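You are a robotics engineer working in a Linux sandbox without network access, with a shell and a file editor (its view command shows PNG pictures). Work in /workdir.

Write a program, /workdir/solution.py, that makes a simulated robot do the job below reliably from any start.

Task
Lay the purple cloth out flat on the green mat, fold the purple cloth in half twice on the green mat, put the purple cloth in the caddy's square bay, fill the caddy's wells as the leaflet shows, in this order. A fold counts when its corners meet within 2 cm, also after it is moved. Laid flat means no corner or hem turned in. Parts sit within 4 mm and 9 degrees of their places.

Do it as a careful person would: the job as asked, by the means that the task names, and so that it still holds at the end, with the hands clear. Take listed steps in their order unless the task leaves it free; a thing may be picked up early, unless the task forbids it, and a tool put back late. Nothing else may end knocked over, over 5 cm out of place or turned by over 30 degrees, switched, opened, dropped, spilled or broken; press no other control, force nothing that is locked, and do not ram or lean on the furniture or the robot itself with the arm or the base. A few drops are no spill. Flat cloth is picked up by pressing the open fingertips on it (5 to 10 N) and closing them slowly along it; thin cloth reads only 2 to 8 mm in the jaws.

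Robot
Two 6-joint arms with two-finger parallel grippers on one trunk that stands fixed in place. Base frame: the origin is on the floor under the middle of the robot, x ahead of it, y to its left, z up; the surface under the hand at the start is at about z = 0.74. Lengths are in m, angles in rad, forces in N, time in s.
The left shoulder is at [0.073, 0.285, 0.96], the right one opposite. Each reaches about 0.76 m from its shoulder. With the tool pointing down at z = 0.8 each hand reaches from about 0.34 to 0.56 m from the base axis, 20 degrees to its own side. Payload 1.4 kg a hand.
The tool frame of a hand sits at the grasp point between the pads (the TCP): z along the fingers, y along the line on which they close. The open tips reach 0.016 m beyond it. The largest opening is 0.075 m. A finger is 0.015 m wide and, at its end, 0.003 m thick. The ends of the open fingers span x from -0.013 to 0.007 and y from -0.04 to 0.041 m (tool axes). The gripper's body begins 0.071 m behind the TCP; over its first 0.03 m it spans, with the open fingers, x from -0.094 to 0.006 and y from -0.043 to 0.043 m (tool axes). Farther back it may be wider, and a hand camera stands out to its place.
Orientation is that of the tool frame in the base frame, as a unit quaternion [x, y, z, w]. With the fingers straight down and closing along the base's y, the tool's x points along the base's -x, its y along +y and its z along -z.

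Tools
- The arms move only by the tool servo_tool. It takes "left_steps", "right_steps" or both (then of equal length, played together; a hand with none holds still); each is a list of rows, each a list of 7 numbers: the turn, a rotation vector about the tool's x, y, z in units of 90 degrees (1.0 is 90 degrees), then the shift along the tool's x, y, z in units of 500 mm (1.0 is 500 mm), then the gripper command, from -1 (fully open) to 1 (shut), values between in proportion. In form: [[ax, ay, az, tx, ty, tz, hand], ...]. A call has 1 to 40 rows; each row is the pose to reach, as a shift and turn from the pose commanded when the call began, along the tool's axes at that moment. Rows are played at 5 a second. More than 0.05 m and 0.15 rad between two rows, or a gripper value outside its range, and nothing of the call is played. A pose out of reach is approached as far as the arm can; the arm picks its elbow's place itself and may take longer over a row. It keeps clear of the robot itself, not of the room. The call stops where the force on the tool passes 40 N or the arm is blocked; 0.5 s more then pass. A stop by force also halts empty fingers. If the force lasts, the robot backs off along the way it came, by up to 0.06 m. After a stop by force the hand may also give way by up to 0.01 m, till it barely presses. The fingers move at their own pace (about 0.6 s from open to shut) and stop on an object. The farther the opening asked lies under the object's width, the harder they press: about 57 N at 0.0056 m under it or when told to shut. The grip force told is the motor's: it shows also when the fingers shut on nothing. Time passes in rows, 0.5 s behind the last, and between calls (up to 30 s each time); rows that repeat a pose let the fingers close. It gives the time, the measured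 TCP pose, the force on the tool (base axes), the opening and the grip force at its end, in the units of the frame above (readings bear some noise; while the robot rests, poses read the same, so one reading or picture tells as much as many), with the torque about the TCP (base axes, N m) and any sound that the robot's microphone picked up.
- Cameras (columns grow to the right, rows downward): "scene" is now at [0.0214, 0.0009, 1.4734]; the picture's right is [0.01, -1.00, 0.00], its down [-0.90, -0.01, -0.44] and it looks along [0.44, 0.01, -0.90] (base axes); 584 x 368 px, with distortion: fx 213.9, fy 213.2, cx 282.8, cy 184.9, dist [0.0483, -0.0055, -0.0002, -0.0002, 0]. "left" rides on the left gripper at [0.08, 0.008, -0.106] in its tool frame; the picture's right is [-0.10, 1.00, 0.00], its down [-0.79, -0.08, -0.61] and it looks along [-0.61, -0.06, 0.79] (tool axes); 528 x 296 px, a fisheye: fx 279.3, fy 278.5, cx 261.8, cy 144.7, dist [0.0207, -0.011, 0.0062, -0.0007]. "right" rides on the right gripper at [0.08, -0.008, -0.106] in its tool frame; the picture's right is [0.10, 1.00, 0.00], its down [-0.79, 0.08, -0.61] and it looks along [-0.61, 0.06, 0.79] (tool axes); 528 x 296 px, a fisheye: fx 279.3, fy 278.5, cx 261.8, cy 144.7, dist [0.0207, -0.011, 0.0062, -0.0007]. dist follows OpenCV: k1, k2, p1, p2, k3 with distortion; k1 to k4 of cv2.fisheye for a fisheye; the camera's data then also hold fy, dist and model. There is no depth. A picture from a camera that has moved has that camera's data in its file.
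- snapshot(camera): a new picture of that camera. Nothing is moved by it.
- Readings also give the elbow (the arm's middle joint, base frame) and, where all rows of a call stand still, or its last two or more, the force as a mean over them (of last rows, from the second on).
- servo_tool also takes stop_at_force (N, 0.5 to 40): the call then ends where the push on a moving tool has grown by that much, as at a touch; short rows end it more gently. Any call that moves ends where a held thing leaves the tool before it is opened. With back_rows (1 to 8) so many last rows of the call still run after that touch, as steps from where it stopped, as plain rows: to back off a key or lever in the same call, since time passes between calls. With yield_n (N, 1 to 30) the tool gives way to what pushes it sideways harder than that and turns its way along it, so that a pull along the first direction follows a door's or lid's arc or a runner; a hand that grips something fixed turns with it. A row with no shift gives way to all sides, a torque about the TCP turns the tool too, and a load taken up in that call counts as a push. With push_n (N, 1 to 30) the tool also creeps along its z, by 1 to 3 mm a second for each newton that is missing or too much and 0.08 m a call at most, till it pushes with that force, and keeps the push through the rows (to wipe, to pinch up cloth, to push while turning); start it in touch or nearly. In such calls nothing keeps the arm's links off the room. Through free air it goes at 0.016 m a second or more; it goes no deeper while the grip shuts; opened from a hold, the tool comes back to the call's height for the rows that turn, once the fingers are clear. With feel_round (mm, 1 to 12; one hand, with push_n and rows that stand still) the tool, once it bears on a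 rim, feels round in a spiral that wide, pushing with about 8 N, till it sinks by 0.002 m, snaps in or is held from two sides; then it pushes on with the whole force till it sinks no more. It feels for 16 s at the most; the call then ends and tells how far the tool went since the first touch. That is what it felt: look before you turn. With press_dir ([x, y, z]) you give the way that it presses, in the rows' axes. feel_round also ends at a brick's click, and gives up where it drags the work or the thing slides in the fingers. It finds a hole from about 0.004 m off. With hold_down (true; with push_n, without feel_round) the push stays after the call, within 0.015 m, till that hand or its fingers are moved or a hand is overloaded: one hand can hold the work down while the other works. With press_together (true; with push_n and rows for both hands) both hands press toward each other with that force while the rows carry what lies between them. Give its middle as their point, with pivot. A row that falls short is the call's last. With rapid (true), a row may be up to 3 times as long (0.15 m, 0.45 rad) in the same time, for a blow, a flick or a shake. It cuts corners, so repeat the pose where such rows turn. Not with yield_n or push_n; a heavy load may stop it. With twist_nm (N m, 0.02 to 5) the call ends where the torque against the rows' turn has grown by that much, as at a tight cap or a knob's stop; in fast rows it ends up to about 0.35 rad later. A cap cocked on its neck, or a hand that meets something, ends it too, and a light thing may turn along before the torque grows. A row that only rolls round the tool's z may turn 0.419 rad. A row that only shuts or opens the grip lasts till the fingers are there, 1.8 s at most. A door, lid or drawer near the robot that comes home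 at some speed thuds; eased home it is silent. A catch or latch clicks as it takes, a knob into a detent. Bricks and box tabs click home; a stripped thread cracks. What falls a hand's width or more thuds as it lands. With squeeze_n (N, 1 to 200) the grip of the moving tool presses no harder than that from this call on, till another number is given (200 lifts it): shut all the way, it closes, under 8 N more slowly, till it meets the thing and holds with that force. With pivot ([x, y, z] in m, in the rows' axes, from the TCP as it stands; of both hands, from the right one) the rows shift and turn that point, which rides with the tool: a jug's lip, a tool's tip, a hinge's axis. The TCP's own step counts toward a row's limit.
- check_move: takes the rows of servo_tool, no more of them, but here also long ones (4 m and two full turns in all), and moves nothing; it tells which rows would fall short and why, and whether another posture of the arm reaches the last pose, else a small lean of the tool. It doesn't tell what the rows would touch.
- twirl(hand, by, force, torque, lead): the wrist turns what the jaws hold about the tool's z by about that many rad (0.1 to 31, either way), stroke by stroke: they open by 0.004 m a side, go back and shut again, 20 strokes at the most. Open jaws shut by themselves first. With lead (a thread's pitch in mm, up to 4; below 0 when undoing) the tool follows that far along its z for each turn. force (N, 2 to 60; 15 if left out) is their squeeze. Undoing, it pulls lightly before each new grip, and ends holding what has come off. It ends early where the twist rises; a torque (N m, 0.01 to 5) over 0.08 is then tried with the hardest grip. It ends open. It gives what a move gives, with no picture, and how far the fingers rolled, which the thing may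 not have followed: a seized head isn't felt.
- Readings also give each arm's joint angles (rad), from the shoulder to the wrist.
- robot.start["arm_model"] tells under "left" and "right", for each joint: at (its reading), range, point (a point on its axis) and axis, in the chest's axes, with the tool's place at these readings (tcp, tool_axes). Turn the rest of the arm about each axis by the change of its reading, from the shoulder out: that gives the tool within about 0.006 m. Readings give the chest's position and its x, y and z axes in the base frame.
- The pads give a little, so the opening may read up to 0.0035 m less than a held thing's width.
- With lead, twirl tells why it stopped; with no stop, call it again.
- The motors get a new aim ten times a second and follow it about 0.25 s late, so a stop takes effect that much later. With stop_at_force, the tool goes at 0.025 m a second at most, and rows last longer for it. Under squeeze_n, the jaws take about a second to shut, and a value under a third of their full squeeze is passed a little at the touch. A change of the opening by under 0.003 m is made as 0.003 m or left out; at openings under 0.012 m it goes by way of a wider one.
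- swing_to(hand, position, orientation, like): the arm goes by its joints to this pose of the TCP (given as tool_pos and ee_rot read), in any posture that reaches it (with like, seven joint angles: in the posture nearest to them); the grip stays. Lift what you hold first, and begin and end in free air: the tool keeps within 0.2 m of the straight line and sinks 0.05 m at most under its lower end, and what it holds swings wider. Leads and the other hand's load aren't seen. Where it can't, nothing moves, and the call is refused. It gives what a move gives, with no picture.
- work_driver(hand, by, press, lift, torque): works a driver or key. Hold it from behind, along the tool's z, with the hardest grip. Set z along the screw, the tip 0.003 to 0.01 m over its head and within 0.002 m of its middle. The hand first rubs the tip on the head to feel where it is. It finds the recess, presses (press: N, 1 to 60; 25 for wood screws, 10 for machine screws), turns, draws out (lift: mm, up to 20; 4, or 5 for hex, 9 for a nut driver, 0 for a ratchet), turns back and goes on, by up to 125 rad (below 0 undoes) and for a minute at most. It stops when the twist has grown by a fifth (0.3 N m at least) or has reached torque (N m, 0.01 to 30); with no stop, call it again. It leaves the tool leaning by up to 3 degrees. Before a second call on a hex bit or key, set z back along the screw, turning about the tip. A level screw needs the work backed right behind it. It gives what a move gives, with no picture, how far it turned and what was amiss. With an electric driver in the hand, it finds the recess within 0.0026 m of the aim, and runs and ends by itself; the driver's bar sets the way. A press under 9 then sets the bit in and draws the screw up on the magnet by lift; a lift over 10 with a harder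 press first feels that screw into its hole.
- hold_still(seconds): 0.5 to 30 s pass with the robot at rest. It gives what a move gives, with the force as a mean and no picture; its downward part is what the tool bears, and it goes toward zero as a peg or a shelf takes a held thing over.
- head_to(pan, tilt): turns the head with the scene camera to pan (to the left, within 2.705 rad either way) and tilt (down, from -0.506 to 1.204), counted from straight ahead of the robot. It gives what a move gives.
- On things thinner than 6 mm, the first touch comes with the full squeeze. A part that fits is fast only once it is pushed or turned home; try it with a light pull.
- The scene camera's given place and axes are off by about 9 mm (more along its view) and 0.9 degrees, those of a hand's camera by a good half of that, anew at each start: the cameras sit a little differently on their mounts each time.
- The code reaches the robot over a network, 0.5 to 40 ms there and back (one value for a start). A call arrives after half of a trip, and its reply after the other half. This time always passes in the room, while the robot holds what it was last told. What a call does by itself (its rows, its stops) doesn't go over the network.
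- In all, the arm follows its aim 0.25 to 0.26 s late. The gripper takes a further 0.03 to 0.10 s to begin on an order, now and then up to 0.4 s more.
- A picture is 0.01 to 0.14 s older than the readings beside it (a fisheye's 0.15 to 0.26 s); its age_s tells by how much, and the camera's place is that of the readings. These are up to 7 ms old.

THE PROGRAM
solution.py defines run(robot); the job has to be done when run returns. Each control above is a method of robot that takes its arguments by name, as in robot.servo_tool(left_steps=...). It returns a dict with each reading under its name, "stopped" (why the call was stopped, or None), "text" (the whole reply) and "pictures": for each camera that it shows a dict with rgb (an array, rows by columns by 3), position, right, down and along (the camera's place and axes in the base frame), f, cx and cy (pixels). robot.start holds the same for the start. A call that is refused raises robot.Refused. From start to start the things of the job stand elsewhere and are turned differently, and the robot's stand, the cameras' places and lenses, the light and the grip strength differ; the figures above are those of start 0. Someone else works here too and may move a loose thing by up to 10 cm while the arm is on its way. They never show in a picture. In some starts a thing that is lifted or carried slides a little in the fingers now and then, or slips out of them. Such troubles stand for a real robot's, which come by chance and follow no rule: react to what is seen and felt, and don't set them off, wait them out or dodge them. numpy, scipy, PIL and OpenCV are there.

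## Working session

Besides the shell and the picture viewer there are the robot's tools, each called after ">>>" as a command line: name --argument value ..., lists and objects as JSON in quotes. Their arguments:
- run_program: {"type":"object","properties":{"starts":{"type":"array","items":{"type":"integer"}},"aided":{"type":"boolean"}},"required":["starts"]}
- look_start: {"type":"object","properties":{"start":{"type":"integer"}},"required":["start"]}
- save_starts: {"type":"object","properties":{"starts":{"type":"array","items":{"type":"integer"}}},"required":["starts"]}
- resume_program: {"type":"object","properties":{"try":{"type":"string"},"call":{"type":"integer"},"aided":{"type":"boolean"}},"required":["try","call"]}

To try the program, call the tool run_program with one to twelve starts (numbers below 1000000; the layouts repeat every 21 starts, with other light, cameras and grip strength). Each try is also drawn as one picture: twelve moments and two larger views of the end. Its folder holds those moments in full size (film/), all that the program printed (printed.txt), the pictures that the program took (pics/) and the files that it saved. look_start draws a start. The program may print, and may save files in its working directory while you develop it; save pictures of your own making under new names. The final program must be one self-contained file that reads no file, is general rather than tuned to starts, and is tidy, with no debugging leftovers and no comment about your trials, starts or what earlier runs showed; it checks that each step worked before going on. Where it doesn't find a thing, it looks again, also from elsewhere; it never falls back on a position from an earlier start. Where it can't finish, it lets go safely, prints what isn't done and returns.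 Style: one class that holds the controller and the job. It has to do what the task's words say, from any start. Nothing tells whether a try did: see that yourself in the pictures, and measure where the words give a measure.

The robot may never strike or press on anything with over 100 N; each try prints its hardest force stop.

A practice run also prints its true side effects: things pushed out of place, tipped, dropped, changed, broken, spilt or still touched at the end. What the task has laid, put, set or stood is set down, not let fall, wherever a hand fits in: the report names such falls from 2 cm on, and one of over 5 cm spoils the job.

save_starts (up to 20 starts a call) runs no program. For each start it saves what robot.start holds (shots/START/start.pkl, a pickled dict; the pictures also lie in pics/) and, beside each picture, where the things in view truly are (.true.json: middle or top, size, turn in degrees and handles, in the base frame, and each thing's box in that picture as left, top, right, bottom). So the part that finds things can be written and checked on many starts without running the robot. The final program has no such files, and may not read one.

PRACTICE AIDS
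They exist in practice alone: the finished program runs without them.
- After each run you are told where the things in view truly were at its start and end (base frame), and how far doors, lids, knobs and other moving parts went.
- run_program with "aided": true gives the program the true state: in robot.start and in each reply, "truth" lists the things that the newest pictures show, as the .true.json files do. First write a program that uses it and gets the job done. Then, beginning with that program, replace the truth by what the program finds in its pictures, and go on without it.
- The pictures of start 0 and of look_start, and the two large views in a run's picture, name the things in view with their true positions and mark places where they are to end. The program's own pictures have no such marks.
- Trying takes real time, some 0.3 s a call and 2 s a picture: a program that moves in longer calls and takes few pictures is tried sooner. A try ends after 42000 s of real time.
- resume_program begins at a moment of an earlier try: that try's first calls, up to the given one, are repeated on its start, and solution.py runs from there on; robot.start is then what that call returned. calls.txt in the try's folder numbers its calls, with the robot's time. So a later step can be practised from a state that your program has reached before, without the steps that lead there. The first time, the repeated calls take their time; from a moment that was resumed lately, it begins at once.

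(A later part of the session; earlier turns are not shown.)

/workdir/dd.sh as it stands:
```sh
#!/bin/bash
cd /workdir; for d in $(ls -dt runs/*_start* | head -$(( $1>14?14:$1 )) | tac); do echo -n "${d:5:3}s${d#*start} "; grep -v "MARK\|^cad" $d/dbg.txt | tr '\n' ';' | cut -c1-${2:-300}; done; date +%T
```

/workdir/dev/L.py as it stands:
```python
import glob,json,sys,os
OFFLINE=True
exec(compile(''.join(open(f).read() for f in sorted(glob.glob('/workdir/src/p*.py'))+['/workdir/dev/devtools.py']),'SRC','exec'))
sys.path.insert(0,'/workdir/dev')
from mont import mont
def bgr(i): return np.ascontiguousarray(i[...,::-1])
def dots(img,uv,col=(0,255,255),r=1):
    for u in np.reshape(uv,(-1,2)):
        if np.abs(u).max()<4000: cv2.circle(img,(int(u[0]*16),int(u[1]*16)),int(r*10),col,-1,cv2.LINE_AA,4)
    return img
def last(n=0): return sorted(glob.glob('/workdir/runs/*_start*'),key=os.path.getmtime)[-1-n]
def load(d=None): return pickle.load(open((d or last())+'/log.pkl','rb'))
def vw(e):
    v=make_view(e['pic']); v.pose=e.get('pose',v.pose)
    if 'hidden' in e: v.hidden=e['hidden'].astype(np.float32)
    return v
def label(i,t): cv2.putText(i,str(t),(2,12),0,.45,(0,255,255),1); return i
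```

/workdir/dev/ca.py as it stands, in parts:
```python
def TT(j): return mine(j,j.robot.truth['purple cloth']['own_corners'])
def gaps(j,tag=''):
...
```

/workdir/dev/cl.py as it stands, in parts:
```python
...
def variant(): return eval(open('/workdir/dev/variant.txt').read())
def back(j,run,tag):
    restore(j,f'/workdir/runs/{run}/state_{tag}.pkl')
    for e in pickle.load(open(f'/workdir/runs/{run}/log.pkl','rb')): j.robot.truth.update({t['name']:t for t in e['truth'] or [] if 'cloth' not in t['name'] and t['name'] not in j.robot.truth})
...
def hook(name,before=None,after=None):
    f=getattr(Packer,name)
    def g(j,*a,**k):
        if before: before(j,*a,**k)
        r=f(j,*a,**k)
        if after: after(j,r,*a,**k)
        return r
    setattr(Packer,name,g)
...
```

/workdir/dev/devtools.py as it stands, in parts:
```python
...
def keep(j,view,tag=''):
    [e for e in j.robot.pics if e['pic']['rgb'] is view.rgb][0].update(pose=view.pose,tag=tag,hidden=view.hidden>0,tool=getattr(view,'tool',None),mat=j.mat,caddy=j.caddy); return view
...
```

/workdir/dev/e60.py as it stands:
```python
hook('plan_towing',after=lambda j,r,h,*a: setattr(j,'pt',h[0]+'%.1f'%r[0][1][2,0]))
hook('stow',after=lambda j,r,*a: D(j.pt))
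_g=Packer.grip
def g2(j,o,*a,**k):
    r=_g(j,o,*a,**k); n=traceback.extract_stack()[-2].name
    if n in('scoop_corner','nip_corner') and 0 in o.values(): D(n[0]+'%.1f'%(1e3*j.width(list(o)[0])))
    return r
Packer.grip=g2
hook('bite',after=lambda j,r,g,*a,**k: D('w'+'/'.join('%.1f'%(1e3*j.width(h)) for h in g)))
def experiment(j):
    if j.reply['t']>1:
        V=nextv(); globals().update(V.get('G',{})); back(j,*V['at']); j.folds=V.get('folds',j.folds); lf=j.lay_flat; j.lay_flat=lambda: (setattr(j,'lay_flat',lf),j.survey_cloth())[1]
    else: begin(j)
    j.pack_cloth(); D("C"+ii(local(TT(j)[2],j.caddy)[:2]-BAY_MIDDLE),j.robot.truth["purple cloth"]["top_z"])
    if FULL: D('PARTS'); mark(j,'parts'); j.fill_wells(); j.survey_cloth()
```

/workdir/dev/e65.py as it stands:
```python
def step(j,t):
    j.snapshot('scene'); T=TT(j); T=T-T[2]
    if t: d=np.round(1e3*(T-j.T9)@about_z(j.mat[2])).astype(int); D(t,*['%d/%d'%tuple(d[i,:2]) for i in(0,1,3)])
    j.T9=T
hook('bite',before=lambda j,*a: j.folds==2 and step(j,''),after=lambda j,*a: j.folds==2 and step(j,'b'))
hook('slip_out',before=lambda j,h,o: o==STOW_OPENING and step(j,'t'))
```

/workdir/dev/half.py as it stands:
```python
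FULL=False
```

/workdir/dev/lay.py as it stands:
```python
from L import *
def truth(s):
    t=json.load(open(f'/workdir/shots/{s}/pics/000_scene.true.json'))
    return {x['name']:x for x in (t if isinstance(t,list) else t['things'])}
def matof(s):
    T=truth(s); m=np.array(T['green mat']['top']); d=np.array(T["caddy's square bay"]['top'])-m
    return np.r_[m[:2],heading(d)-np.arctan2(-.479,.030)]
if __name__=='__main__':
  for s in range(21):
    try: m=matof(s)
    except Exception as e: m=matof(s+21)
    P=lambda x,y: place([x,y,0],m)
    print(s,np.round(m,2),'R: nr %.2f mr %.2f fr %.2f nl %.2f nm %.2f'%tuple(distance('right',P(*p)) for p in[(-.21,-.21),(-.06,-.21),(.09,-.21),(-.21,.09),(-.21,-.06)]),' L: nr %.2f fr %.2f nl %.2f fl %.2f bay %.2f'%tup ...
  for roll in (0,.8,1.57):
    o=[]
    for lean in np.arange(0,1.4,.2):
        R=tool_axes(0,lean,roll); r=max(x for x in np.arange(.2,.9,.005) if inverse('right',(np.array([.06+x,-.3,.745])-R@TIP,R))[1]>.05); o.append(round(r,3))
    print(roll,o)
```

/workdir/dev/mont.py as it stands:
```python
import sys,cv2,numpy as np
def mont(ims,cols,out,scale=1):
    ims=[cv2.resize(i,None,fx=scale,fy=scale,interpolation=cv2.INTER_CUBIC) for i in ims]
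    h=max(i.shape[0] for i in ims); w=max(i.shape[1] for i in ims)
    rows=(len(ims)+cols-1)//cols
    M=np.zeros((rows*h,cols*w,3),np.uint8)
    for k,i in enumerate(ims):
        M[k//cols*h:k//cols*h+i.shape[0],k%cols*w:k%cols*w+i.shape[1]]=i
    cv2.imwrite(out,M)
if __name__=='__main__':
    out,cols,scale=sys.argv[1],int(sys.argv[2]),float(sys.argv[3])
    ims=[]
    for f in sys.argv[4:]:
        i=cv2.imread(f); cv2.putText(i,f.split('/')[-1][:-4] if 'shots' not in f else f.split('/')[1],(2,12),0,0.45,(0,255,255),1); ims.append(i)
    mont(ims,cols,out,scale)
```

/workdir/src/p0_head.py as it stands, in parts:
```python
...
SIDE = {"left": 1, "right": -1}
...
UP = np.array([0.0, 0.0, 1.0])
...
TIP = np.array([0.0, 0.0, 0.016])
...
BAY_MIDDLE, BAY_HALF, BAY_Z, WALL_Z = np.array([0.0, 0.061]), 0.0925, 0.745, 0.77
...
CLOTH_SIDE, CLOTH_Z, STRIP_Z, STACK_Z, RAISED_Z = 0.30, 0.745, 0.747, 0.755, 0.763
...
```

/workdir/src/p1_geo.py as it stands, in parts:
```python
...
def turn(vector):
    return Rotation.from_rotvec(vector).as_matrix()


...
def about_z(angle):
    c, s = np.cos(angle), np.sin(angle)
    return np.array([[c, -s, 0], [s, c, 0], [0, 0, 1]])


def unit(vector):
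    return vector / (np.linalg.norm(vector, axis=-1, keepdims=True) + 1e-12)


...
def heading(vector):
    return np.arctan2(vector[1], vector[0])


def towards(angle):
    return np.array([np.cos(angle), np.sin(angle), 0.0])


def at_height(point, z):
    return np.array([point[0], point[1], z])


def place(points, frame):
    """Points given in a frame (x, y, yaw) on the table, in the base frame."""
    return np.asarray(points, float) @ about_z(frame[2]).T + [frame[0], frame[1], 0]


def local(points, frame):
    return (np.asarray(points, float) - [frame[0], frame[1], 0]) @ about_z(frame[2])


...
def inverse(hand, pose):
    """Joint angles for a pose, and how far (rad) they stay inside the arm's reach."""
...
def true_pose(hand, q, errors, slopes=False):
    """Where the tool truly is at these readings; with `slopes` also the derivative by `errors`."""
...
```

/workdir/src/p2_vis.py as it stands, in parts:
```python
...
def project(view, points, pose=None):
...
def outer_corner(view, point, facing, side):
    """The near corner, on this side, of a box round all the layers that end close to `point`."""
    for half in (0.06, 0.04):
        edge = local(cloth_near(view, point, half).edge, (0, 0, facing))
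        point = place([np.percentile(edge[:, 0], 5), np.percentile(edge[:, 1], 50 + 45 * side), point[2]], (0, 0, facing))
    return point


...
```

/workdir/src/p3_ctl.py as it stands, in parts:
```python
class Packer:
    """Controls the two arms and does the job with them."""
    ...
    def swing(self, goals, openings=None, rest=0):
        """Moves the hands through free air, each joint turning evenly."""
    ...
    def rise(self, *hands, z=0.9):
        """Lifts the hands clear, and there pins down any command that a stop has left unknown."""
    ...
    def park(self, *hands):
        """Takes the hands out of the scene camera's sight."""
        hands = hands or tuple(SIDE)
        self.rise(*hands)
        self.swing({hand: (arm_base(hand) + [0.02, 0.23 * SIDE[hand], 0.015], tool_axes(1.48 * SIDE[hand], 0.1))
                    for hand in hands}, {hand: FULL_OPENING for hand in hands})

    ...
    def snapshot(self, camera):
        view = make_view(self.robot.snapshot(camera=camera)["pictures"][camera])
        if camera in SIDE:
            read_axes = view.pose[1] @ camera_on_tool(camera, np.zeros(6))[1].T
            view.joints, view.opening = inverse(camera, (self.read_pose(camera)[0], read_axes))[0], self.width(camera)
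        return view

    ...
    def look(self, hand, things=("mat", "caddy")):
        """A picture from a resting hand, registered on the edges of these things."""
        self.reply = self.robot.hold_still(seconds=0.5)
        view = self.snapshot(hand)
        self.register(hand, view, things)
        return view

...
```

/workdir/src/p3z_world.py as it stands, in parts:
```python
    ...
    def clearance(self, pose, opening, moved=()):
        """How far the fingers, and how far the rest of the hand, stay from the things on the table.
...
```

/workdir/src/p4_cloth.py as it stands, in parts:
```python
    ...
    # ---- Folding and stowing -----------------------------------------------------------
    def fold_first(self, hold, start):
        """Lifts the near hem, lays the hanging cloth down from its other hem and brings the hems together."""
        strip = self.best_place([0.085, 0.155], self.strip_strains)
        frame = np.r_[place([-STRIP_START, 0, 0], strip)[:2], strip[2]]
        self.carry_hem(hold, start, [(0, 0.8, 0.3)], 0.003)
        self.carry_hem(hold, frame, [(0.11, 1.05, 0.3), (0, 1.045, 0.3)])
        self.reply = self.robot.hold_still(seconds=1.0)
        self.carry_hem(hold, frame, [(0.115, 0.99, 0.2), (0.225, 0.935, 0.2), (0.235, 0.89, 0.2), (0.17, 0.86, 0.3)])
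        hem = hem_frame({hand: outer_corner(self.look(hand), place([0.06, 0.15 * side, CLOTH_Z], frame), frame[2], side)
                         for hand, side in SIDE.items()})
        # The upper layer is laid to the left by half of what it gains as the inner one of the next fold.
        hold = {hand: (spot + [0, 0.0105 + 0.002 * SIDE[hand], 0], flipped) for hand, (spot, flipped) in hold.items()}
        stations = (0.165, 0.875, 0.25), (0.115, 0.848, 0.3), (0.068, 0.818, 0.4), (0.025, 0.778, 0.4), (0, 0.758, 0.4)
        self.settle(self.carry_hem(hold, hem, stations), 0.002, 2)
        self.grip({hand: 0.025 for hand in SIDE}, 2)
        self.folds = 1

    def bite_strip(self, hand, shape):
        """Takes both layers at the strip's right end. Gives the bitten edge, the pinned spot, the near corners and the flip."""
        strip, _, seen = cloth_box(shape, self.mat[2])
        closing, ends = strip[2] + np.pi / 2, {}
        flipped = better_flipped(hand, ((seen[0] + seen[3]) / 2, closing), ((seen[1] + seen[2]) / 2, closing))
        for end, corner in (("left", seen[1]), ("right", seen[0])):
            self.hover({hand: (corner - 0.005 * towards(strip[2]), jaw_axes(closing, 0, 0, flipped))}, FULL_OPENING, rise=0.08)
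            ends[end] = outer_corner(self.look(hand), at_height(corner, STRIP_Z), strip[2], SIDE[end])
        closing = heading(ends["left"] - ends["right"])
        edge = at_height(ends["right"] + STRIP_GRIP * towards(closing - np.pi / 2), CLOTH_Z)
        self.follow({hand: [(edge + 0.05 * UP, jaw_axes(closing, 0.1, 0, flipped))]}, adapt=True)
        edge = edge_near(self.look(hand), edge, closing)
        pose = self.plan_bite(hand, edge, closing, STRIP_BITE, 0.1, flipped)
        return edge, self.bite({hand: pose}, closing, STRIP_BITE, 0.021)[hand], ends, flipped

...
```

View /workdir/view/a.png

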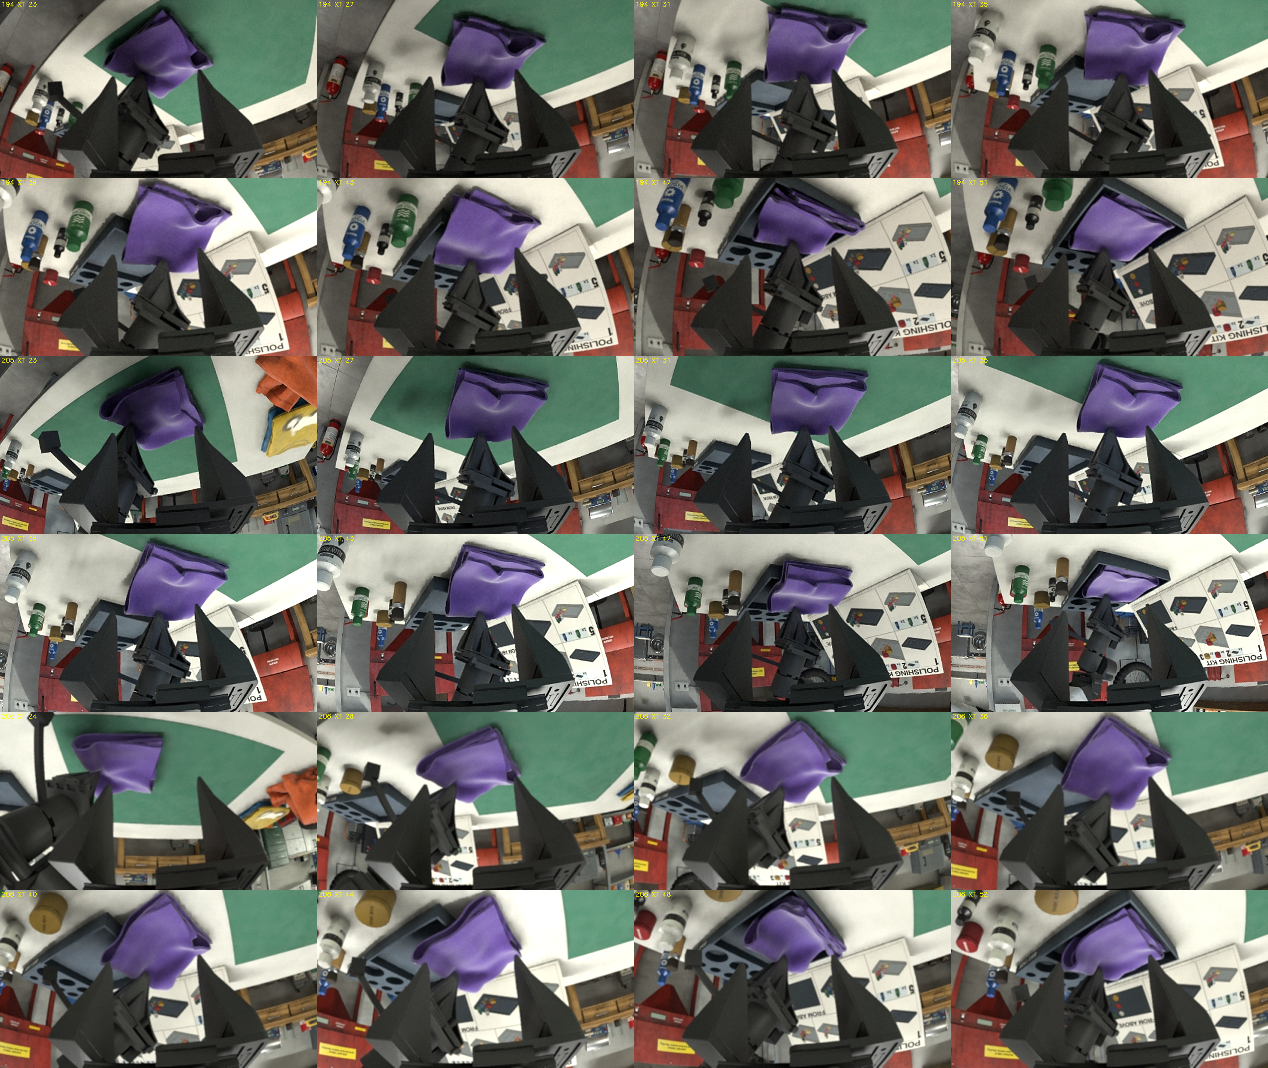

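```bash
cd /workdir && cat > dev/e69.py <<'P'
_c=Packer.carry
STEP,HI=.015,0
def c2(j,routes,step=.02):
    if traceback.extract_stack()[-2].name!='stow': return _c(j,routes,step)
    (h,R),=routes.items(); bay=np.r_[place(at_height(BAY_MIDDLE,0),j.caddy)[:2],j.caddy[2]]
    _c(j,{h:[(t+HI*np.interp(local(t,bay)[1],(-.054,-.025,.02,.11,.24),(0,.55,1,1,0))*UP,a) for t,a in R]},STEP)
Packer.carry=c2
P
python3 - <<'P'
S=[('182_start194',149),('182_start205',150),('182_start206',149)]
V=[dict(at=s,folds=2,G=g,n=str(g)) for g in (dict(STEP=.005),dict(HI=.03),dict(HI=.06)) for s in S]
open('dev/variant.txt','w').write(repr(V))
P
echo 0 > dev/count.txt && ./mk.sh dev/cl.py dev/pa.py dev/ca.py dev/half.py dev/e60.py dev/e65.py dev/e69.py
```

```text
NO ATTR pt 2184
```

>>> resume_program --try "182_start194" --call 149 --aided true

```text
start 194: the program ran to its end; ended at 305 s after 33 calls; force stops 0; side effects: none; picture: runs/186_start194/film.png
truly, at the start (base frame, m): purple cloth middle [0.496, 0.03, 0.749], its own corners [[0.598, -0.005, 0.762], [0.313, 0.033, 0.766], [0.369, 0.037, 0.748], [0.652, 0.101, 0.743]], 43% lying open; green mat top [0.483, 0.324, 0.741], turned -77.0 degrees; caddy's square bay top [0.617, -0.136, 0.745], turned -77.0 degrees; wax tin middle [0.435, -0.325, 0.76], turned 78.0 degrees; chrome paste tin middle [0.519, -0.397, 0.76], turned 119.0 degrees; alloy polish bottle middle [0.332, -0.085, 0.782], turned -128.0 degrees; touch-up paint bottle middle [0.457, -0.171, 0.77], turned 120.0 degrees; visor spray bottle middle [0.402, -0.161, 0.785], turned -155.0 degrees; saddle soap bottle middle [0.453, -0.089, 0.78], turned -150.0 degrees; spoke brush middle [0.43, -0.229, 0.777], turned -91.0 degrees
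truly, at the end (base frame, m):
```

>>> resume_program --try "182_start205" --call 150 --aided true

```text
start 205: the program ran to its end; ended at 303 s after 36 calls; force stops 0; side effects: none; picture: runs/187_start205/film.png
truly, at the start (base frame, m): purple cloth middle [0.491, -0.181, 0.749], its own corners [[0.589, -0.226, 0.762], [0.309, -0.16, 0.766], [0.366, -0.162, 0.748], [0.654, -0.126, 0.743]], 43% lying open; green mat top [0.507, 0.113, 0.741], turned -83.0 degrees; caddy's square bay top [0.595, -0.358, 0.745], turned -83.0 degrees; wax tin middle [0.443, -0.524, 0.76], turned 32.0 degrees; chrome paste tin middle [0.367, -0.46, 0.76], turned -83.0 degrees; alloy polish bottle middle [0.317, -0.226, 0.782], turned -176.0 degrees; touch-up paint bottle middle [0.448, -0.423, 0.77], turned -144.0 degrees; visor spray bottle middle [0.449, -0.604, 0.785], turned -143.0 degrees; saddle soap bottle middle [0.365, -0.396, 0.78], turned 143.0 degrees; spoke brush middle [0.441, -0.335, 0.777], turned 30.0 degrees
truly, at the end (base frame, m):
```

>>> resume_program --try "182_start206" --call 149 --aided true

```text
start 206: the program ran to its end; ended at 332 s after 42 calls; force stops 0; side effects: none; picture: runs/188_start206/film.png
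truly, at the start (base frame, m): purple cloth middle [0.489, 0.094, 0.749], its own corners [[0.573, 0.027, 0.762], [0.317, 0.157, 0.766], [0.371, 0.142, 0.748], [0.659, 0.109, 0.743]], 43% lying open; green mat top [0.574, 0.376, 0.741], turned -97.0 degrees; caddy's square bay top [0.547, -0.103, 0.745], turned -97.0 degrees; wax tin middle [0.394, -0.046, 0.76], turned 115.0 degrees; chrome paste tin middle [0.305, -0.215, 0.76], turned 105.0 degrees; alloy polish bottle middle [0.362, -0.145, 0.782], turned 16.0 degrees; touch-up paint bottle middle [0.297, -0.124, 0.77], turned 53.0 degrees; visor spray bottle middle [0.376, -0.301, 0.785], turned -156.0 degrees; saddle soap bottle middle [0.306, -0.041, 0.78], turned -69.0 degrees; spoke brush middle [0.387, -0.24, 0.777], turned -69.0 degrees; caddy middle [0.54, -0.163, 0.755], turned -97.0 degrees
truly, at the end (base frame, m):
```

>>> resume_program --try "182_start194" --call 149 --aided true

```text
start 194: the program ran to its end; ended at 291 s after 32 calls; force stops 0; side effects: none; picture: runs/189_start194/film.png
truly, at the start (base frame, m): purple cloth middle [0.496, 0.03, 0.749], its own corners [[0.598, -0.005, 0.762], [0.313, 0.033, 0.766], [0.369, 0.037, 0.748], [0.652, 0.101, 0.743]], 43% lying open; green mat top [0.483, 0.324, 0.741], turned -77.0 degrees; caddy's square bay top [0.617, -0.136, 0.745], turned -77.0 degrees; wax tin middle [0.435, -0.325, 0.76], turned 78.0 degrees; chrome paste tin middle [0.519, -0.397, 0.76], turned 119.0 degrees; alloy polish bottle middle [0.332, -0.085, 0.782], turned -128.0 degrees; touch-up paint bottle middle [0.457, -0.171, 0.77], turned 120.0 degrees; visor spray bottle middle [0.402, -0.161, 0.785], turned -155.0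 degrees; saddle soap bottle middle [0.453, -0.089, 0.78], turned -150.0 degrees; spoke brush middle [0.43, -0.229, 0.777], turned -91.0 degrees
truly, at the end (base frame, m):
```

>>> resume_program --try "182_start205" --call 150 --aided true

```text
start 205: the program ran to its end; ended at 285 s after 34 calls; force stops 0; side effects: none; picture: runs/190_start205/film.png
truly, at the start (base frame, m): purple cloth middle [0.491, -0.181, 0.749], its own corners [[0.589, -0.226, 0.762], [0.309, -0.16, 0.766], [0.366, -0.162, 0.748], [0.654, -0.126, 0.743]], 43% lying open; green mat top [0.507, 0.113, 0.741], turned -83.0 degrees; caddy's square bay top [0.595, -0.358, 0.745], turned -83.0 degrees; wax tin middle [0.443, -0.524, 0.76], turned 32.0 degrees; chrome paste tin middle [0.367, -0.46, 0.76], turned -83.0 degrees; alloy polish bottle middle [0.317, -0.226, 0.782], turned -176.0 degrees; touch-up paint bottle middle [0.448, -0.423, 0.77], turned -144.0 degrees; visor spray bottle middle [0.449, -0.604, 0.785], turned -143.0 degrees; saddle soap bottle middle [0.365, -0.396, 0.78], turned 143.0 degrees; spoke brush middle [0.441, -0.335, 0.777], turned 30.0 degrees
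truly, at the end (base frame, m):
```

>>> resume_program --try "182_start206" --call 149 --aided true

```text
start 206: the program ran to its end; ended at 316 s after 37 calls; force stops 0; side effects: none; picture: runs/191_start206/film.png
truly, at the start (base frame, m): purple cloth middle [0.489, 0.094, 0.749], its own corners [[0.573, 0.027, 0.762], [0.317, 0.157, 0.766], [0.371, 0.142, 0.748], [0.659, 0.109, 0.743]], 43% lying open; green mat top [0.574, 0.376, 0.741], turned -97.0 degrees; caddy's square bay top [0.547, -0.103, 0.745], turned -97.0 degrees; wax tin middle [0.394, -0.046, 0.76], turned 115.0 degrees; chrome paste tin middle [0.305, -0.215, 0.76], turned 105.0 degrees; alloy polish bottle middle [0.362, -0.145, 0.782], turned 16.0 degrees; touch-up paint bottle middle [0.297, -0.124, 0.77], turned 53.0 degrees; visor spray bottle middle [0.376, -0.301, 0.785], turned -156.0 degrees; saddle soap bottle middle [0.306, -0.041, 0.78], turned -69.0 degrees; spoke brush middle [0.387, -0.24, 0.777], turned -69.0 degrees; caddy middle [0.54, -0.163, 0.755], turned -97.0 degrees
truly, at the end (base frame, m):
```

>>> resume_program --try "182_start194" --call 149 --aided true

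```text
start 194: the program ran to its end; ended at 288 s after 33 calls; force stops 0; side effects: none; picture: runs/192_start194/film.png
truly, at the start (base frame, m): purple cloth middle [0.496, 0.03, 0.749], its own corners [[0.598, -0.005, 0.762], [0.313, 0.033, 0.766], [0.369, 0.037, 0.748], [0.652, 0.101, 0.743]], 43% lying open; green mat top [0.483, 0.324, 0.741], turned -77.0 degrees; caddy's square bay top [0.617, -0.136, 0.745], turned -77.0 degrees; wax tin middle [0.435, -0.325, 0.76], turned 78.0 degrees; chrome paste tin middle [0.519, -0.397, 0.76], turned 119.0 degrees; alloy polish bottle middle [0.332, -0.085, 0.782], turned -128.0 degrees; touch-up paint bottle middle [0.457, -0.171, 0.77], turned 120.0 degrees; visor spray bottle middle [0.402, -0.161, 0.785], turned -155.0 degrees; saddle soap bottle middle [0.453, -0.089, 0.78], turned -150.0 degrees; spoke brush middle [0.43, -0.229, 0.777], turned -91.0 degrees
truly, at the end (base frame, m):
```

>>> resume_program --try "182_start205" --call 150 --aided true

```text
start 205: the program ran to its end; ended at 287 s after 34 calls; force stops 0; side effects: none; picture: runs/193_start205/film.png
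truly, at the start (base frame, m): purple cloth middle [0.491, -0.181, 0.749], its own corners [[0.589, -0.226, 0.762], [0.309, -0.16, 0.766], [0.366, -0.162, 0.748], [0.654, -0.126, 0.743]], 43% lying open; green mat top [0.507, 0.113, 0.741], turned -83.0 degrees; caddy's square bay top [0.595, -0.358, 0.745], turned -83.0 degrees; wax tin middle [0.443, -0.524, 0.76], turned 32.0 degrees; chrome paste tin middle [0.367, -0.46, 0.76], turned -83.0 degrees; alloy polish bottle middle [0.317, -0.226, 0.782], turned -176.0 degrees; touch-up paint bottle middle [0.448, -0.423, 0.77], turned -144.0 degrees; visor spray bottle middle [0.449, -0.604, 0.785], turned -143.0 degrees; saddle soap bottle middle [0.365, -0.396, 0.78], turned 143.0 degrees; spoke brush middle [0.441, -0.335, 0.777], turned 30.0 degrees
truly, at the end (base frame, m):
```

>>> resume_program --try "182_start206" --call 149 --aided true

```text
start 206: the program ran to its end; ended at 312 s after 39 calls; force stops 0; side effects: none; picture: runs/194_start206/film.png
truly, at the start (base frame, m): purple cloth middle [0.489, 0.094, 0.749], its own corners [[0.573, 0.027, 0.762], [0.317, 0.157, 0.766], [0.371, 0.142, 0.748], [0.659, 0.109, 0.743]], 43% lying open; green mat top [0.574, 0.376, 0.741], turned -97.0 degrees; caddy's square bay top [0.547, -0.103, 0.745], turned -97.0 degrees; wax tin middle [0.394, -0.046, 0.76], turned 115.0 degrees; chrome paste tin middle [0.305, -0.215, 0.76], turned 105.0 degrees; alloy polish bottle middle [0.362, -0.145, 0.782], turned 16.0 degrees; touch-up paint bottle middle [0.297, -0.124, 0.77], turned 53.0 degrees; visor spray bottle middle [0.376, -0.301, 0.785], turned -156.0 degrees; saddle soap bottle middle [0.306, -0.041, 0.78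], turned -69.0 degrees; spoke brush middle [0.387, -0.24, 0.777], turned -69.0 degrees; caddy middle [0.54, -0.163, 0.755], turned -97.0 degrees
truly, at the end (base frame, m):
```

```bash
cd /workdir && ./dd.sh 9 900
```

```text
186s194 {'STEP': 0.005};@2 A0/10 B6/13 D14/15 M21;w8.3;b -5/-4 -1/0 -6/-5;t -17/-17 0/-6 -26/-19;r-0.4;@28 A-22/-11 B4/7 D-17/-8 M32;C(-66 80) 0.778;
187s205 {'STEP': 0.005};@2 A11/10 B3/6 D17/2 M17;w7.6;b -1/-1 0/0 -8/-7;t -9/-7 -2/-5 -14/-11;r-0.3;@31 A1/3 B2/1 D-5/-15 M19;C(-65 73) 0.777;
188s206 {'STEP': 0.005};@2 A3/6 B0/8 D13/9 M16;w9.1;b -1/0 0/0 -5/-4;t -8/-7 3/0 -6/-5;r-0.7;@37 A-7/-1 B2/8 D2/0 M13;C(-79 67) 0.781;
189s194 {'HI': 0.03};@2 A0/10 B6/13 D14/15 M21;w7.8;b -5/-6 -1/0 -7/-7;t -8/-12 0/-5 -15/-12;r-0.4;@27 A-13/-8 B5/9 D-7/-4 M25;C(-75 70) 0.778;
190s205 {'HI': 0.03};@2 A11/10 B3/6 D17/2 M17;w8.0;b -1/-1 0/0 -8/-8;t 1/-7 2/-5 -2/-8;r-0.3;@29 A12/2 B6/0 D7/-13 M16;C(-53 88) 0.779;
191s206 {'HI': 0.03};@2 A3/6 B0/8 D13/9 M16;w8.0;b -1/0 0/0 -4/-2;t -4/-6 2/3 -8/-15;r-0.7;@32 A-4/1 B1/12 D-1/-8 M20;C(-84 66) 0.781;
192s194 {'HI': 0.06};@2 A0/10 B6/13 D14/15 M21;w7.8;b -4/-4 -1/1 -6/-5;t -9/1 1/2 -12/0;r-0.4;@28 A-13/7 B6/16 D-5/11 M21;C(-70 66) 0.778;
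193s205 {'HI': 0.06};@2 A11/10 B3/6 D17/2 M17;w8.4;b -1/-1 0/0 -7/-7;t 4/-6 4/-7 15/-11;r-0.3;@29 A14/3 B7/-1 D25/-15 M29;C(-58 89) 0.787;
194s206 {'HI': 0.06};@2 A3/6 B0/8 D13/9 M16;w8.4;b -3/0 1/0 -5/-2;t 0/-1 3/1 -1/-2;r-0.7;@34 A-1/5 B4/9 D7/4 M10;C(-75 72) 0.781;
04:41:51
```

```bash
cd /workdir && cat > dev/e70.py <<'P'
def closeups(j,h,tag):
    j.snapshot('scene'); T=TT(j); c=T.mean(0); eye,lens=j.mount[h]; j.rise(h)
    for az,slant,away in ((0,0,.17),(2.36,.5,.19),(2.36,.9,.2),(-.78,.6,.19)):
        d=-(np.sin(slant)*towards(j.mat[2]+az)+np.cos(slant)*UP); best=None
        for roll,v in product(np.arange(0,6.28,.2),(-.35,-.2,-.05)):
            s=unit(lens@[0,v,1]); ax=turn(roll*d)@Rotation.align_vectors([d],[s])[0].as_matrix(); tip=c-ax@(eye+away*s-TIP)
            m=inverse(h,(tip-ax@TIP,ax))[1]
            if tip[2]>.79 and min(j.clearance((tip,ax),.075))>.02 and (best is None or m>best[0]): best=m,(tip,ax)
        if best and best[0]>.05:
            j.rise(h); j.swing({h:best[1]},{h:.075}); keep(j,j.look(h),'XU%s%.1f'%(tag,slant))
    j.park(h)
hook('stow',before=lambda j,s: closeups(j,'left','m'),after=lambda j,r,s: closeups(j,'right','b'))
P
cat > dev/t88.py <<'P'
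from lay import *
from mont import *
import sys
ims=[]
for d in sorted(sum([glob.glob('/workdir/runs/'+p) for p in sys.argv[1].split(',')],[])):
    s=int(d.split('start')[1])%21
    try: tm=matof(s)
    except Exception: tm=matof(s+21)
    for e in load(d):
        if e.get('tag','').startswith(tuple(sys.argv[2].split(','))):
            v=vw(e); T=place(local([x for x in e['truth'] if x['name']=='purple cloth'][0]['own_corners'],tm),e['mat']); P=project(v,T); c=P.mean(0); k=2.2; H=72
            A=np.array([[k,0,k*(H-c[0])],[0,k,k*(H-c[1])]]); im=cv2.warpAffine(np.clip(v.rgb[...,::-1]*1.5,0,255).astype(np.uint8),A,(int(2*H*k),)*2,flags=cv2.INTER_CUBIC)
            for n,p in zip('ABCD',P): q=(A@[*p,1]).astype(int); cv2.circle(im,tuple(q),1,(0,255,255),-1); cv2.putText(im,n,tuple(q+[3,0]),0,.3,(0,255,255))
            cv2.putText(im,d.split('start')[1]+' '+e['tag'],(2,10),0,.35,(0,255,255)); ims.append(im)
mont(ims,int(sys.argv[3]),'/workdir/view/a.png',float(sys.argv[4]))
P
python3 - <<'P'
S=[('182_start194',149),('182_start205',150),('182_start206',149)]
V=[dict(at=s,folds=2,G=g,n=str(g)) for g in (dict(HI=.08),) for s in S]
open('dev/variant.txt','w').write(repr(V))
P
echo 0 > dev/count.txt && ./mk.sh dev/cl.py dev/pa.py dev/ca.py dev/half.py dev/e60.py dev/e65.py dev/e69.py dev/e70.py; cat dev/e66.py dev/e67.py dev/e51.py | cut -c1-250; sed -n '/    def press/,/    def [a-z]*(/p' src/p3_ctl.py | head -40
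```

```text
NO ATTR pt 2184
def experiment(j):
    V=nextv(); back(j,*V['at']); j.folds=2; s=j.survey_cloth(); h=V['h']; f=j.caddy[2] if h=='right' else j.mat[2]
    for x,y,z,dx,dy in V['S']:
        step(j,''); p=at_height(TT(j)[1]+about_z(f)@[x,y,0],z); pose=j.reach(h,p,jaw_axes(f+np.pi/2,0,0,better_flipped(h,(p,f+np.pi/2))),.15)
        j.hover({h:pose},V.get('o',0),.03); j.touch_down({h:pose},0,.018); F=j.reply[h+'_force'][2]; q=j.pose(h)[0]
        j.follow({h:[(p+about_z(f)@[dx,dy,0],pose[1])]},.006,adapt=True); keep(j,j.look(h),'Ls'); D('F%.0f z%.0f'%(F,1e3*q[2]),ii((j.pose(h)[0]-q)@about_z(f)))
        j.rise(h,z=.82); step(j,'s')
    j.survey_cloth()
def _so(j,h,o):
    if o==STOW_OPENING:
        step(j,'t'); p,R=j.pose(h); C=lambda: D('C'+ii(local(TT(j)[2],j.caddy)-[*BAY_MIDDLE,.745])); C()
        for d in (.02,.035,.05):
            g=p+d*towards(j.caddy[2]+np.pi/2)-.008*UP; j.follow({h:[(g,R)]},.006); j.settle({h:g},.003,1); step(j,'p'); C(); keep(j,j.look(h),'Lp')
hook('slip_out',before=_so)
hook('stow',after=lambda j,*a: bayshot(j))
def iron(j,V,h='right'):
    bay=np.r_[place(at_height(BAY_MIDDLE,0),j.caddy)[:2],j.caddy[2]]; j.rise(h); j.swing({h:j.viewpoint(h,at_height(bay,.76),.3)},{h:FULL_OPENING})
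    seen=cloth_box(cloth_near(j.look(h),at_height(bay,.76),.15),bay[2])[2]; c=bay[2]+np.pi/2; way=towards(c)
    tip=at_height(seen[0]+V.get('y',.018)*way+V.get('x',.015)*towards(bay[2]),V.get('z',.756)); fl=better_flipped(h,(tip,c))
    pose=j.choose(h,[(abs(l),[(tip,jaw_axes(c,V.get('t',.1),l,fl))]) for l in np.arange(-.8,.81,.05)],0.0)[0][0]
    j.hover({h:pose},0.004,rise=.05); rel(j,'i0',h); j.follow({h:[pose]},.01); j.settle({h:tip},.002,2); rel(j,'ip',h)
    if V.get('wipe'): j.follow({h:[(tip+V['wipe']*way+.003*UP,pose[1])]},.01,adapt=True); rel(j,'iw',h)
    j.rise(h,z=.82); rel(j,'iu',h); gaps(j); D(j.robot.truth['purple cloth']['top_z'])
def experiment(j):
    V=nextv(); back(j,*V['at']); globals().update(V.get('g',{}))
    for i in range(2):
        s=j.survey_cloth()
        if local(s.middle,j.caddy)[1]>CADDY_HALF[1]: j.stow(s)
    gaps(j)
    for v in V['irons']: iron(j,v)
    def press(self, hands, force=7.0):
        """Lowers fingertips that are about to touch till they bear on what lies under them."""
        heights = {hand: np.inf for hand in hands}
        for _ in range(8):
            commands = {}
            for hand, before in heights.items():
                heights[hand], push = self.pose(hand)[0][2], self.reply[hand + "_force"][2]
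                if push < force or (push < 2 * force and before - heights[hand] > 0.0012):
                    point, axes, _ = forward(hand, self.command[hand])
                    depth = np.clip(0.0015 * (force - push), 0.003, 0.008)
                    commands[hand] = [inverse(hand, (point - depth * UP, axes))[0]]
            if not commands or not self.play(commands):
                return

    def grip(self, openings, rows=1, **options):
```

>>> resume_program --try "182_start194" --call 149 --aided true

```text
start 194: the program ran to its end; ended at 334 s after 62 calls; force stops 0; side effects: none; picture: runs/195_start194/film.png
truly, at the start (base frame, m): purple cloth middle [0.496, 0.03, 0.749], its own corners [[0.598, -0.005, 0.762], [0.313, 0.033, 0.766], [0.369, 0.037, 0.748], [0.652, 0.101, 0.743]], 43% lying open; green mat top [0.483, 0.324, 0.741], turned -77.0 degrees; caddy's square bay top [0.617, -0.136, 0.745], turned -77.0 degrees; wax tin middle [0.435, -0.325, 0.76], turned 78.0 degrees; chrome paste tin middle [0.519, -0.397, 0.76], turned 119.0 degrees; alloy polish bottle middle [0.332, -0.085, 0.782], turned -128.0 degrees; touch-up paint bottle middle [0.457, -0.171, 0.77], turned 120.0 degrees; visor spray bottle middle [0.402, -0.161, 0.785], turned -155.0 degrees; saddle soap bottle middle [0.453, -0.089, 0.78], turned -150.0 degrees; spoke brush middle [0.43, -0.229, 0.777], turned -91.0 degrees
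truly, at the end (base frame, m):
```

>>> resume_program --try "182_start205" --call 150 --aided true

```text
start 205: the program ran to its end; ended at 321 s after 60 calls; force stops 0; side effects: none; picture: runs/196_start205/film.png
truly, at the start (base frame, m): purple cloth middle [0.491, -0.181, 0.749], its own corners [[0.589, -0.226, 0.762], [0.309, -0.16, 0.766], [0.366, -0.162, 0.748], [0.654, -0.126, 0.743]], 43% lying open; green mat top [0.507, 0.113, 0.741], turned -83.0 degrees; caddy's square bay top [0.595, -0.358, 0.745], turned -83.0 degrees; wax tin middle [0.443, -0.524, 0.76], turned 32.0 degrees; chrome paste tin middle [0.367, -0.46, 0.76], turned -83.0 degrees; alloy polish bottle middle [0.317, -0.226, 0.782], turned -176.0 degrees; touch-up paint bottle middle [0.448, -0.423, 0.77], turned -144.0 degrees; visor spray bottle middle [0.449, -0.604, 0.785], turned -143.0 degrees; saddle soap bottle middle [0.365, -0.396, 0.78], turned 143.0 degrees; spoke brush middle [0.441, -0.335, 0.777], turned 30.0 degrees
truly, at the end (base frame, m):
```

```bash
cd /workdir && ./dd.sh 2 900; cd dev; python3 t88.py '19[56]_*' XU 4 1
```

```text
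195s194 {'HI': 0.08};@2 A0/10 B6/13 D14/15 M21;w7.8;b -5/-5 -1/0 -7/-6;t -7/6 1/7 -7/6;r-0.4;@57 A-12/11 B5/20 D0/16 M21;C(-75 48) 0.778;
196s205 {'HI': 0.08};@2 A11/10 B3/6 D17/2 M17;w8.4;b -1/0 0/1 -8/-5;t 2/1 4/-1 14/-3;r-0.3;@55 A11/11 B6/6 D22/-5 M23;C(-59 74) 0.782;
04:50:58
```

View /workdir/view/a.png

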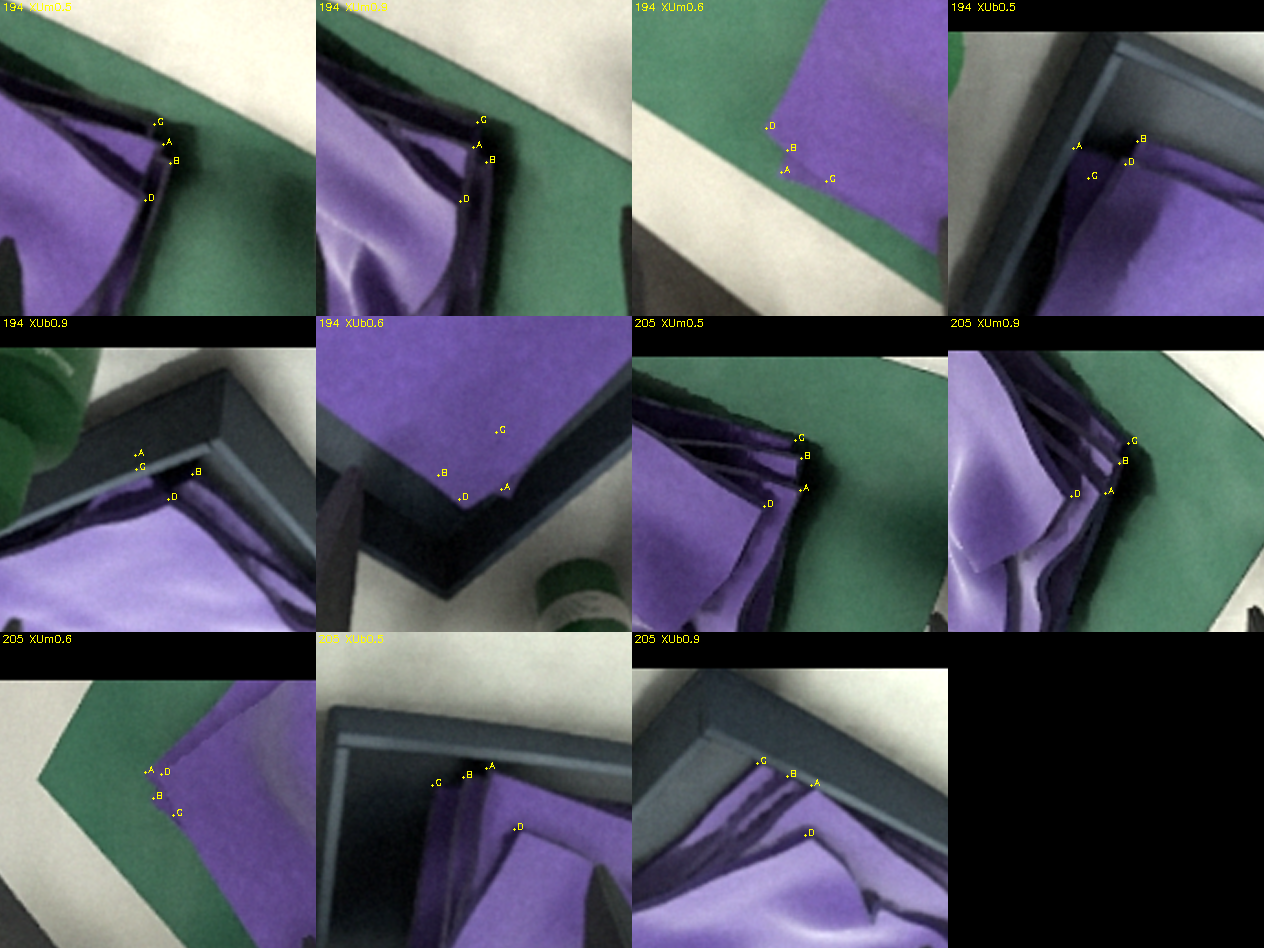

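```bash
cd /workdir/dev && cat > t89.py <<'P'
from lay import *
from mont import *
import sys
ims=[]
for d in sorted(sum([glob.glob('/workdir/runs/'+p) for p in sys.argv[1].split(',')],[])):
    L=load(d); k=[i for i,e in enumerate(L) if e.get('tag','').startswith('fold_first')][0]
    for e in L[k-2:k+2]+[e for e in L if e.get('tag','').startswith('bite_strip')][:2]:
        im=np.clip(e['pic']['rgb'][:230,70:470,::-1]*1.3,0,255).astype(np.uint8).copy(); cv2.putText(im,d.split('start')[1]+' '+e['tag'],(2,10),0,.35,(0,255,255)); ims.append(im)
mont(ims,6,'/workdir/view/a.png',.6)
P
python3 t89.py '182_start189,182_start20[04],182_start194'; sed -n '/^def corner_near/,/^def corner_at/p' ../src/p2_vis.py
```

```text
def corner_near(view, point, outward, within=0.035):
    """The cloth's corner that points `outward` close to `point`."""
    costs = [(np.linalg.norm(corner.point - point) + 0.3 * corner.share, corner)
             for corner in cloth_near(view, point).corners
             if corner.outward @ outward > 0.6 and np.linalg.norm(corner.point - point) < within]
    if not costs:
        raise Trouble("a corner of the cloth is not where it was expected")
    return min(costs, key=lambda entry: entry[0])[1]


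def outer_corner(view, point, facing, side):
    """The near corner, on this side, of a box round all the layers that end close to `point`."""
    for half in (0.06, 0.04):
        edge = local(cloth_near(view, point, half).edge, (0, 0, facing))
        point = place([np.percentile(edge[:, 0], 5), np.percentile(edge[:, 1], 50 + 45 * side), point[2]], (0, 0, facing))
    return point


def edge_near(view, point, inward):
    """Where a line through `point` along the heading `inward` enters the cloth."""
    edge = local(cloth_near(view, point, 0.035).edge, (*point[:2], inward))
    return point + np.percentile(edge[np.argsort(np.abs(edge[:, 1]))[:32], 0], 20) * towards(inward)


def corner_at(corner, z):
```

View /workdir/view/a.png

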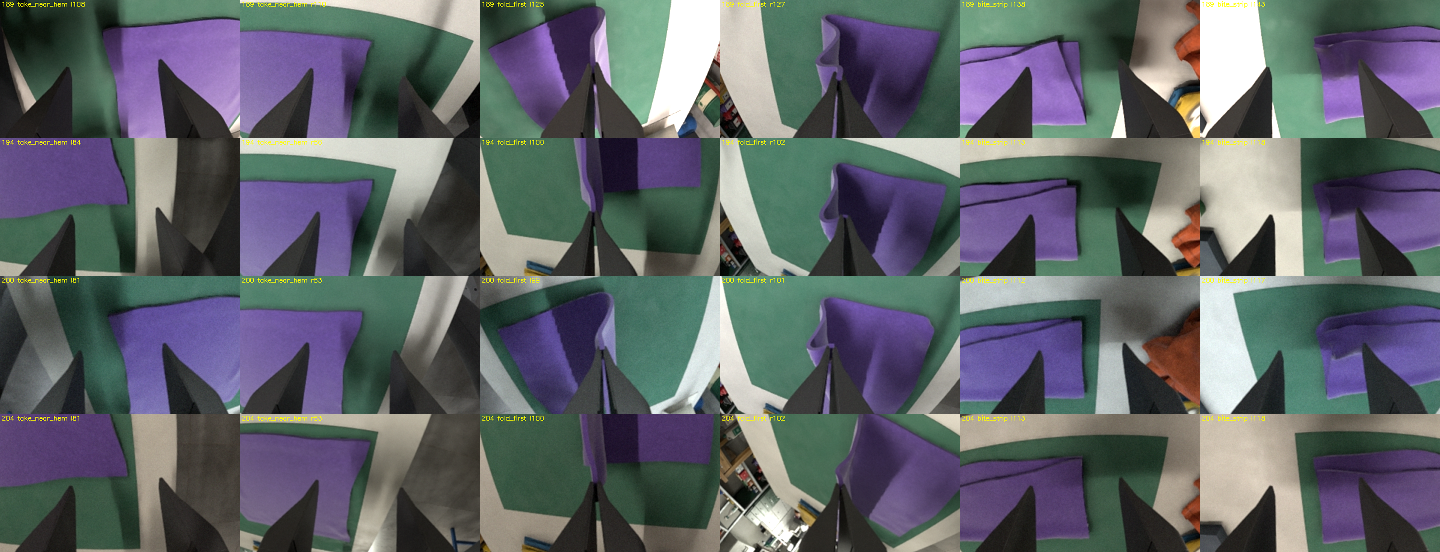

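```bash
cd /workdir/dev && cat > t90.py <<'P'
from lay import *
import sys
for d in sorted(sum([glob.glob('/workdir/runs/'+p) for p in sys.argv[1].split(',')],[])):
    L=load(d); K=[i for i,e in enumerate(L) if e.get('tag','').startswith('fold_first')]; s=int(d.split('start')[1])%21
    if not K: continue
    k=K[0]
    try: tm=matof(s)
    except Exception: tm=matof(s+21)
    cc=lambda e: place(local([x for x in e['truth'] if x['name']=='purple cloth'][0]['own_corners'],tm),e['mat'])
    e2=[x for x in L if x.get('tag')=='Xc1'][0]; T2=cc(e2); o=[]; lag=np.load(d+'/lag.npy'); err=pickle.load(open(d+'/state_%d.pkl'%e2['n'],'rb'))['errors']
    for e,h,lo,up in((L[k],'left',2,1),(L[k+1],'right',3,0)):
        T=cc(e); f=heading(T[2]-T[3])-np.pi/2; g=lambda v:'%d/%d'%tuple(np.round(1e3*v@about_z(f))[:2]); tip=e['tool'][0]+e['tool'][1]@TIP
        m=outer_corner(vw(e),at_height(T[lo],CLOTH_Z),f,SIDE[h]); l=lag[lag[:,0]==SIDE[h]]; i=np.linalg.norm(l[:,-3:]-e['reply'][h+'_tool_pos'],axis=1).argmin()
        P=[true_pose(h,r[8:14],err[h]) for r in l[i+1:i+6]]; P=[p+a@TIP for p,a in P]; P=[p for p in P if p[2]<.78][-1]
        o.append('%s meas %s held %s end %s rel %s lomove %s w%.1f'%(h[0],g(m-T[lo]),g(T[up]-tip),g(P-T[lo]),g(T2[up]-P),g(T2[lo]-T[lo]),1e3*e['reply'][h+'_gripper_width']))
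    print(d[-3:],' | '.join(o))
P
python3 t90.py '18[12]_*'
```

```text
162 l meas -1/1 held -2/9 end 12/7 rel -9/3 lomove 0/0 w2.9 | r meas -3/1 held -3/-5 end 18/24 rel -6/-11 lomove 1/0 w2.4
163 l meas -3/-1 held 0/8 end 11/8 rel -7/3 lomove 0/0 w2.6 | r meas -3/2 held -3/-11 end 16/26 rel -22/-9 lomove 0/0 w2.6
166 l meas -3/0 held -2/11 end 13/8 rel -7/8 lomove -1/1 w2.4 | r meas -4/1 held -5/-17 end 14/27 rel -10/-11 lomove 0/0 w3.6
169 l meas -1/0 held -2/10 end 10/8 rel -6/4 lomove 0/0 w2.3 | r meas -2/2 held -2/-6 end 22/22 rel -23/-8 lomove 0/0 w2.3
170 l meas -1/0 held -2/10 end 13/8 rel -12/3 lomove -1/0 w2.4 | r meas -3/2 held -4/-7 end 16/26 rel -20/-8 lomove 0/0 w2.4
171 l meas -2/1 held -3/6 end 10/4 rel -11/0 lomove 0/0 w2.9 | r meas -3/2 held -4/-9 end 17/23 rel -16/-13 lomove 0/0 w2.6
172 l meas -3/0 held -2/10 end 11/7 rel -6/11 lomove 0/0 w2.4 | r meas -4/0 held -4/-1 end 14/17 rel -13/2 lomove 0/0 w2.4
173 l meas -1/-1 held -2/9 end 15/6 rel -11/10 lomove 0/0 w2.6 | r meas -4/1 held -4/-12 end 14/24 rel -11/-5 lomove 0/0 w3.0
174 l meas -1/0 held -2/10 end 10/4 rel -9/5 lomove 0/0 w2.4 | r meas -2/0 held -1/-4 end 20/17 rel -16/-4 lomove 0/0 w2.4
175 l meas -1/0 held -1/12 end 12/5 rel -12/3 lomove 0/0 w2.3 | r meas -4/1 held -1/-4 end 20/26 rel -15/-5 lomove 0/0 w2.3
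176 l meas -2/0 held -2/11 end 10/3 rel -8/8 lomove 0/0 w2.6 | r meas -3/1 held -1/-5 end 20/20 rel -19/-4 lomove 0/0 w2.6
180 l meas -2/0 held -1/8 end 10/7 rel -11/1 lomove 0/0 w2.2 | r meas -4/2 held -1/-7 end 16/20 rel -15/-7 lomove 0/0 w2.4
189 l meas -2/0 held -3/4 end 15/7 rel -22/-32 lomove 0/0 w2.2 | r meas -3/2 held -3/-11 end 20/18 rel -15/-18 lomove 0/0 w2.5Traceback (most recent call last):
  File "/workdir/dev/t90.py", line 14, in <module>
    P=[true_pose(h,r[8:14],err[h]) for r in l[i+1:i+6]]; P=[p+a@TIP for p,a in P]; P=[p for p in P if p[2]<.78][-1]
                                                                                     ~~~~~~~~~~~~~~~~~~~~~~~~~~^^^^
IndexError: list index out of range
```

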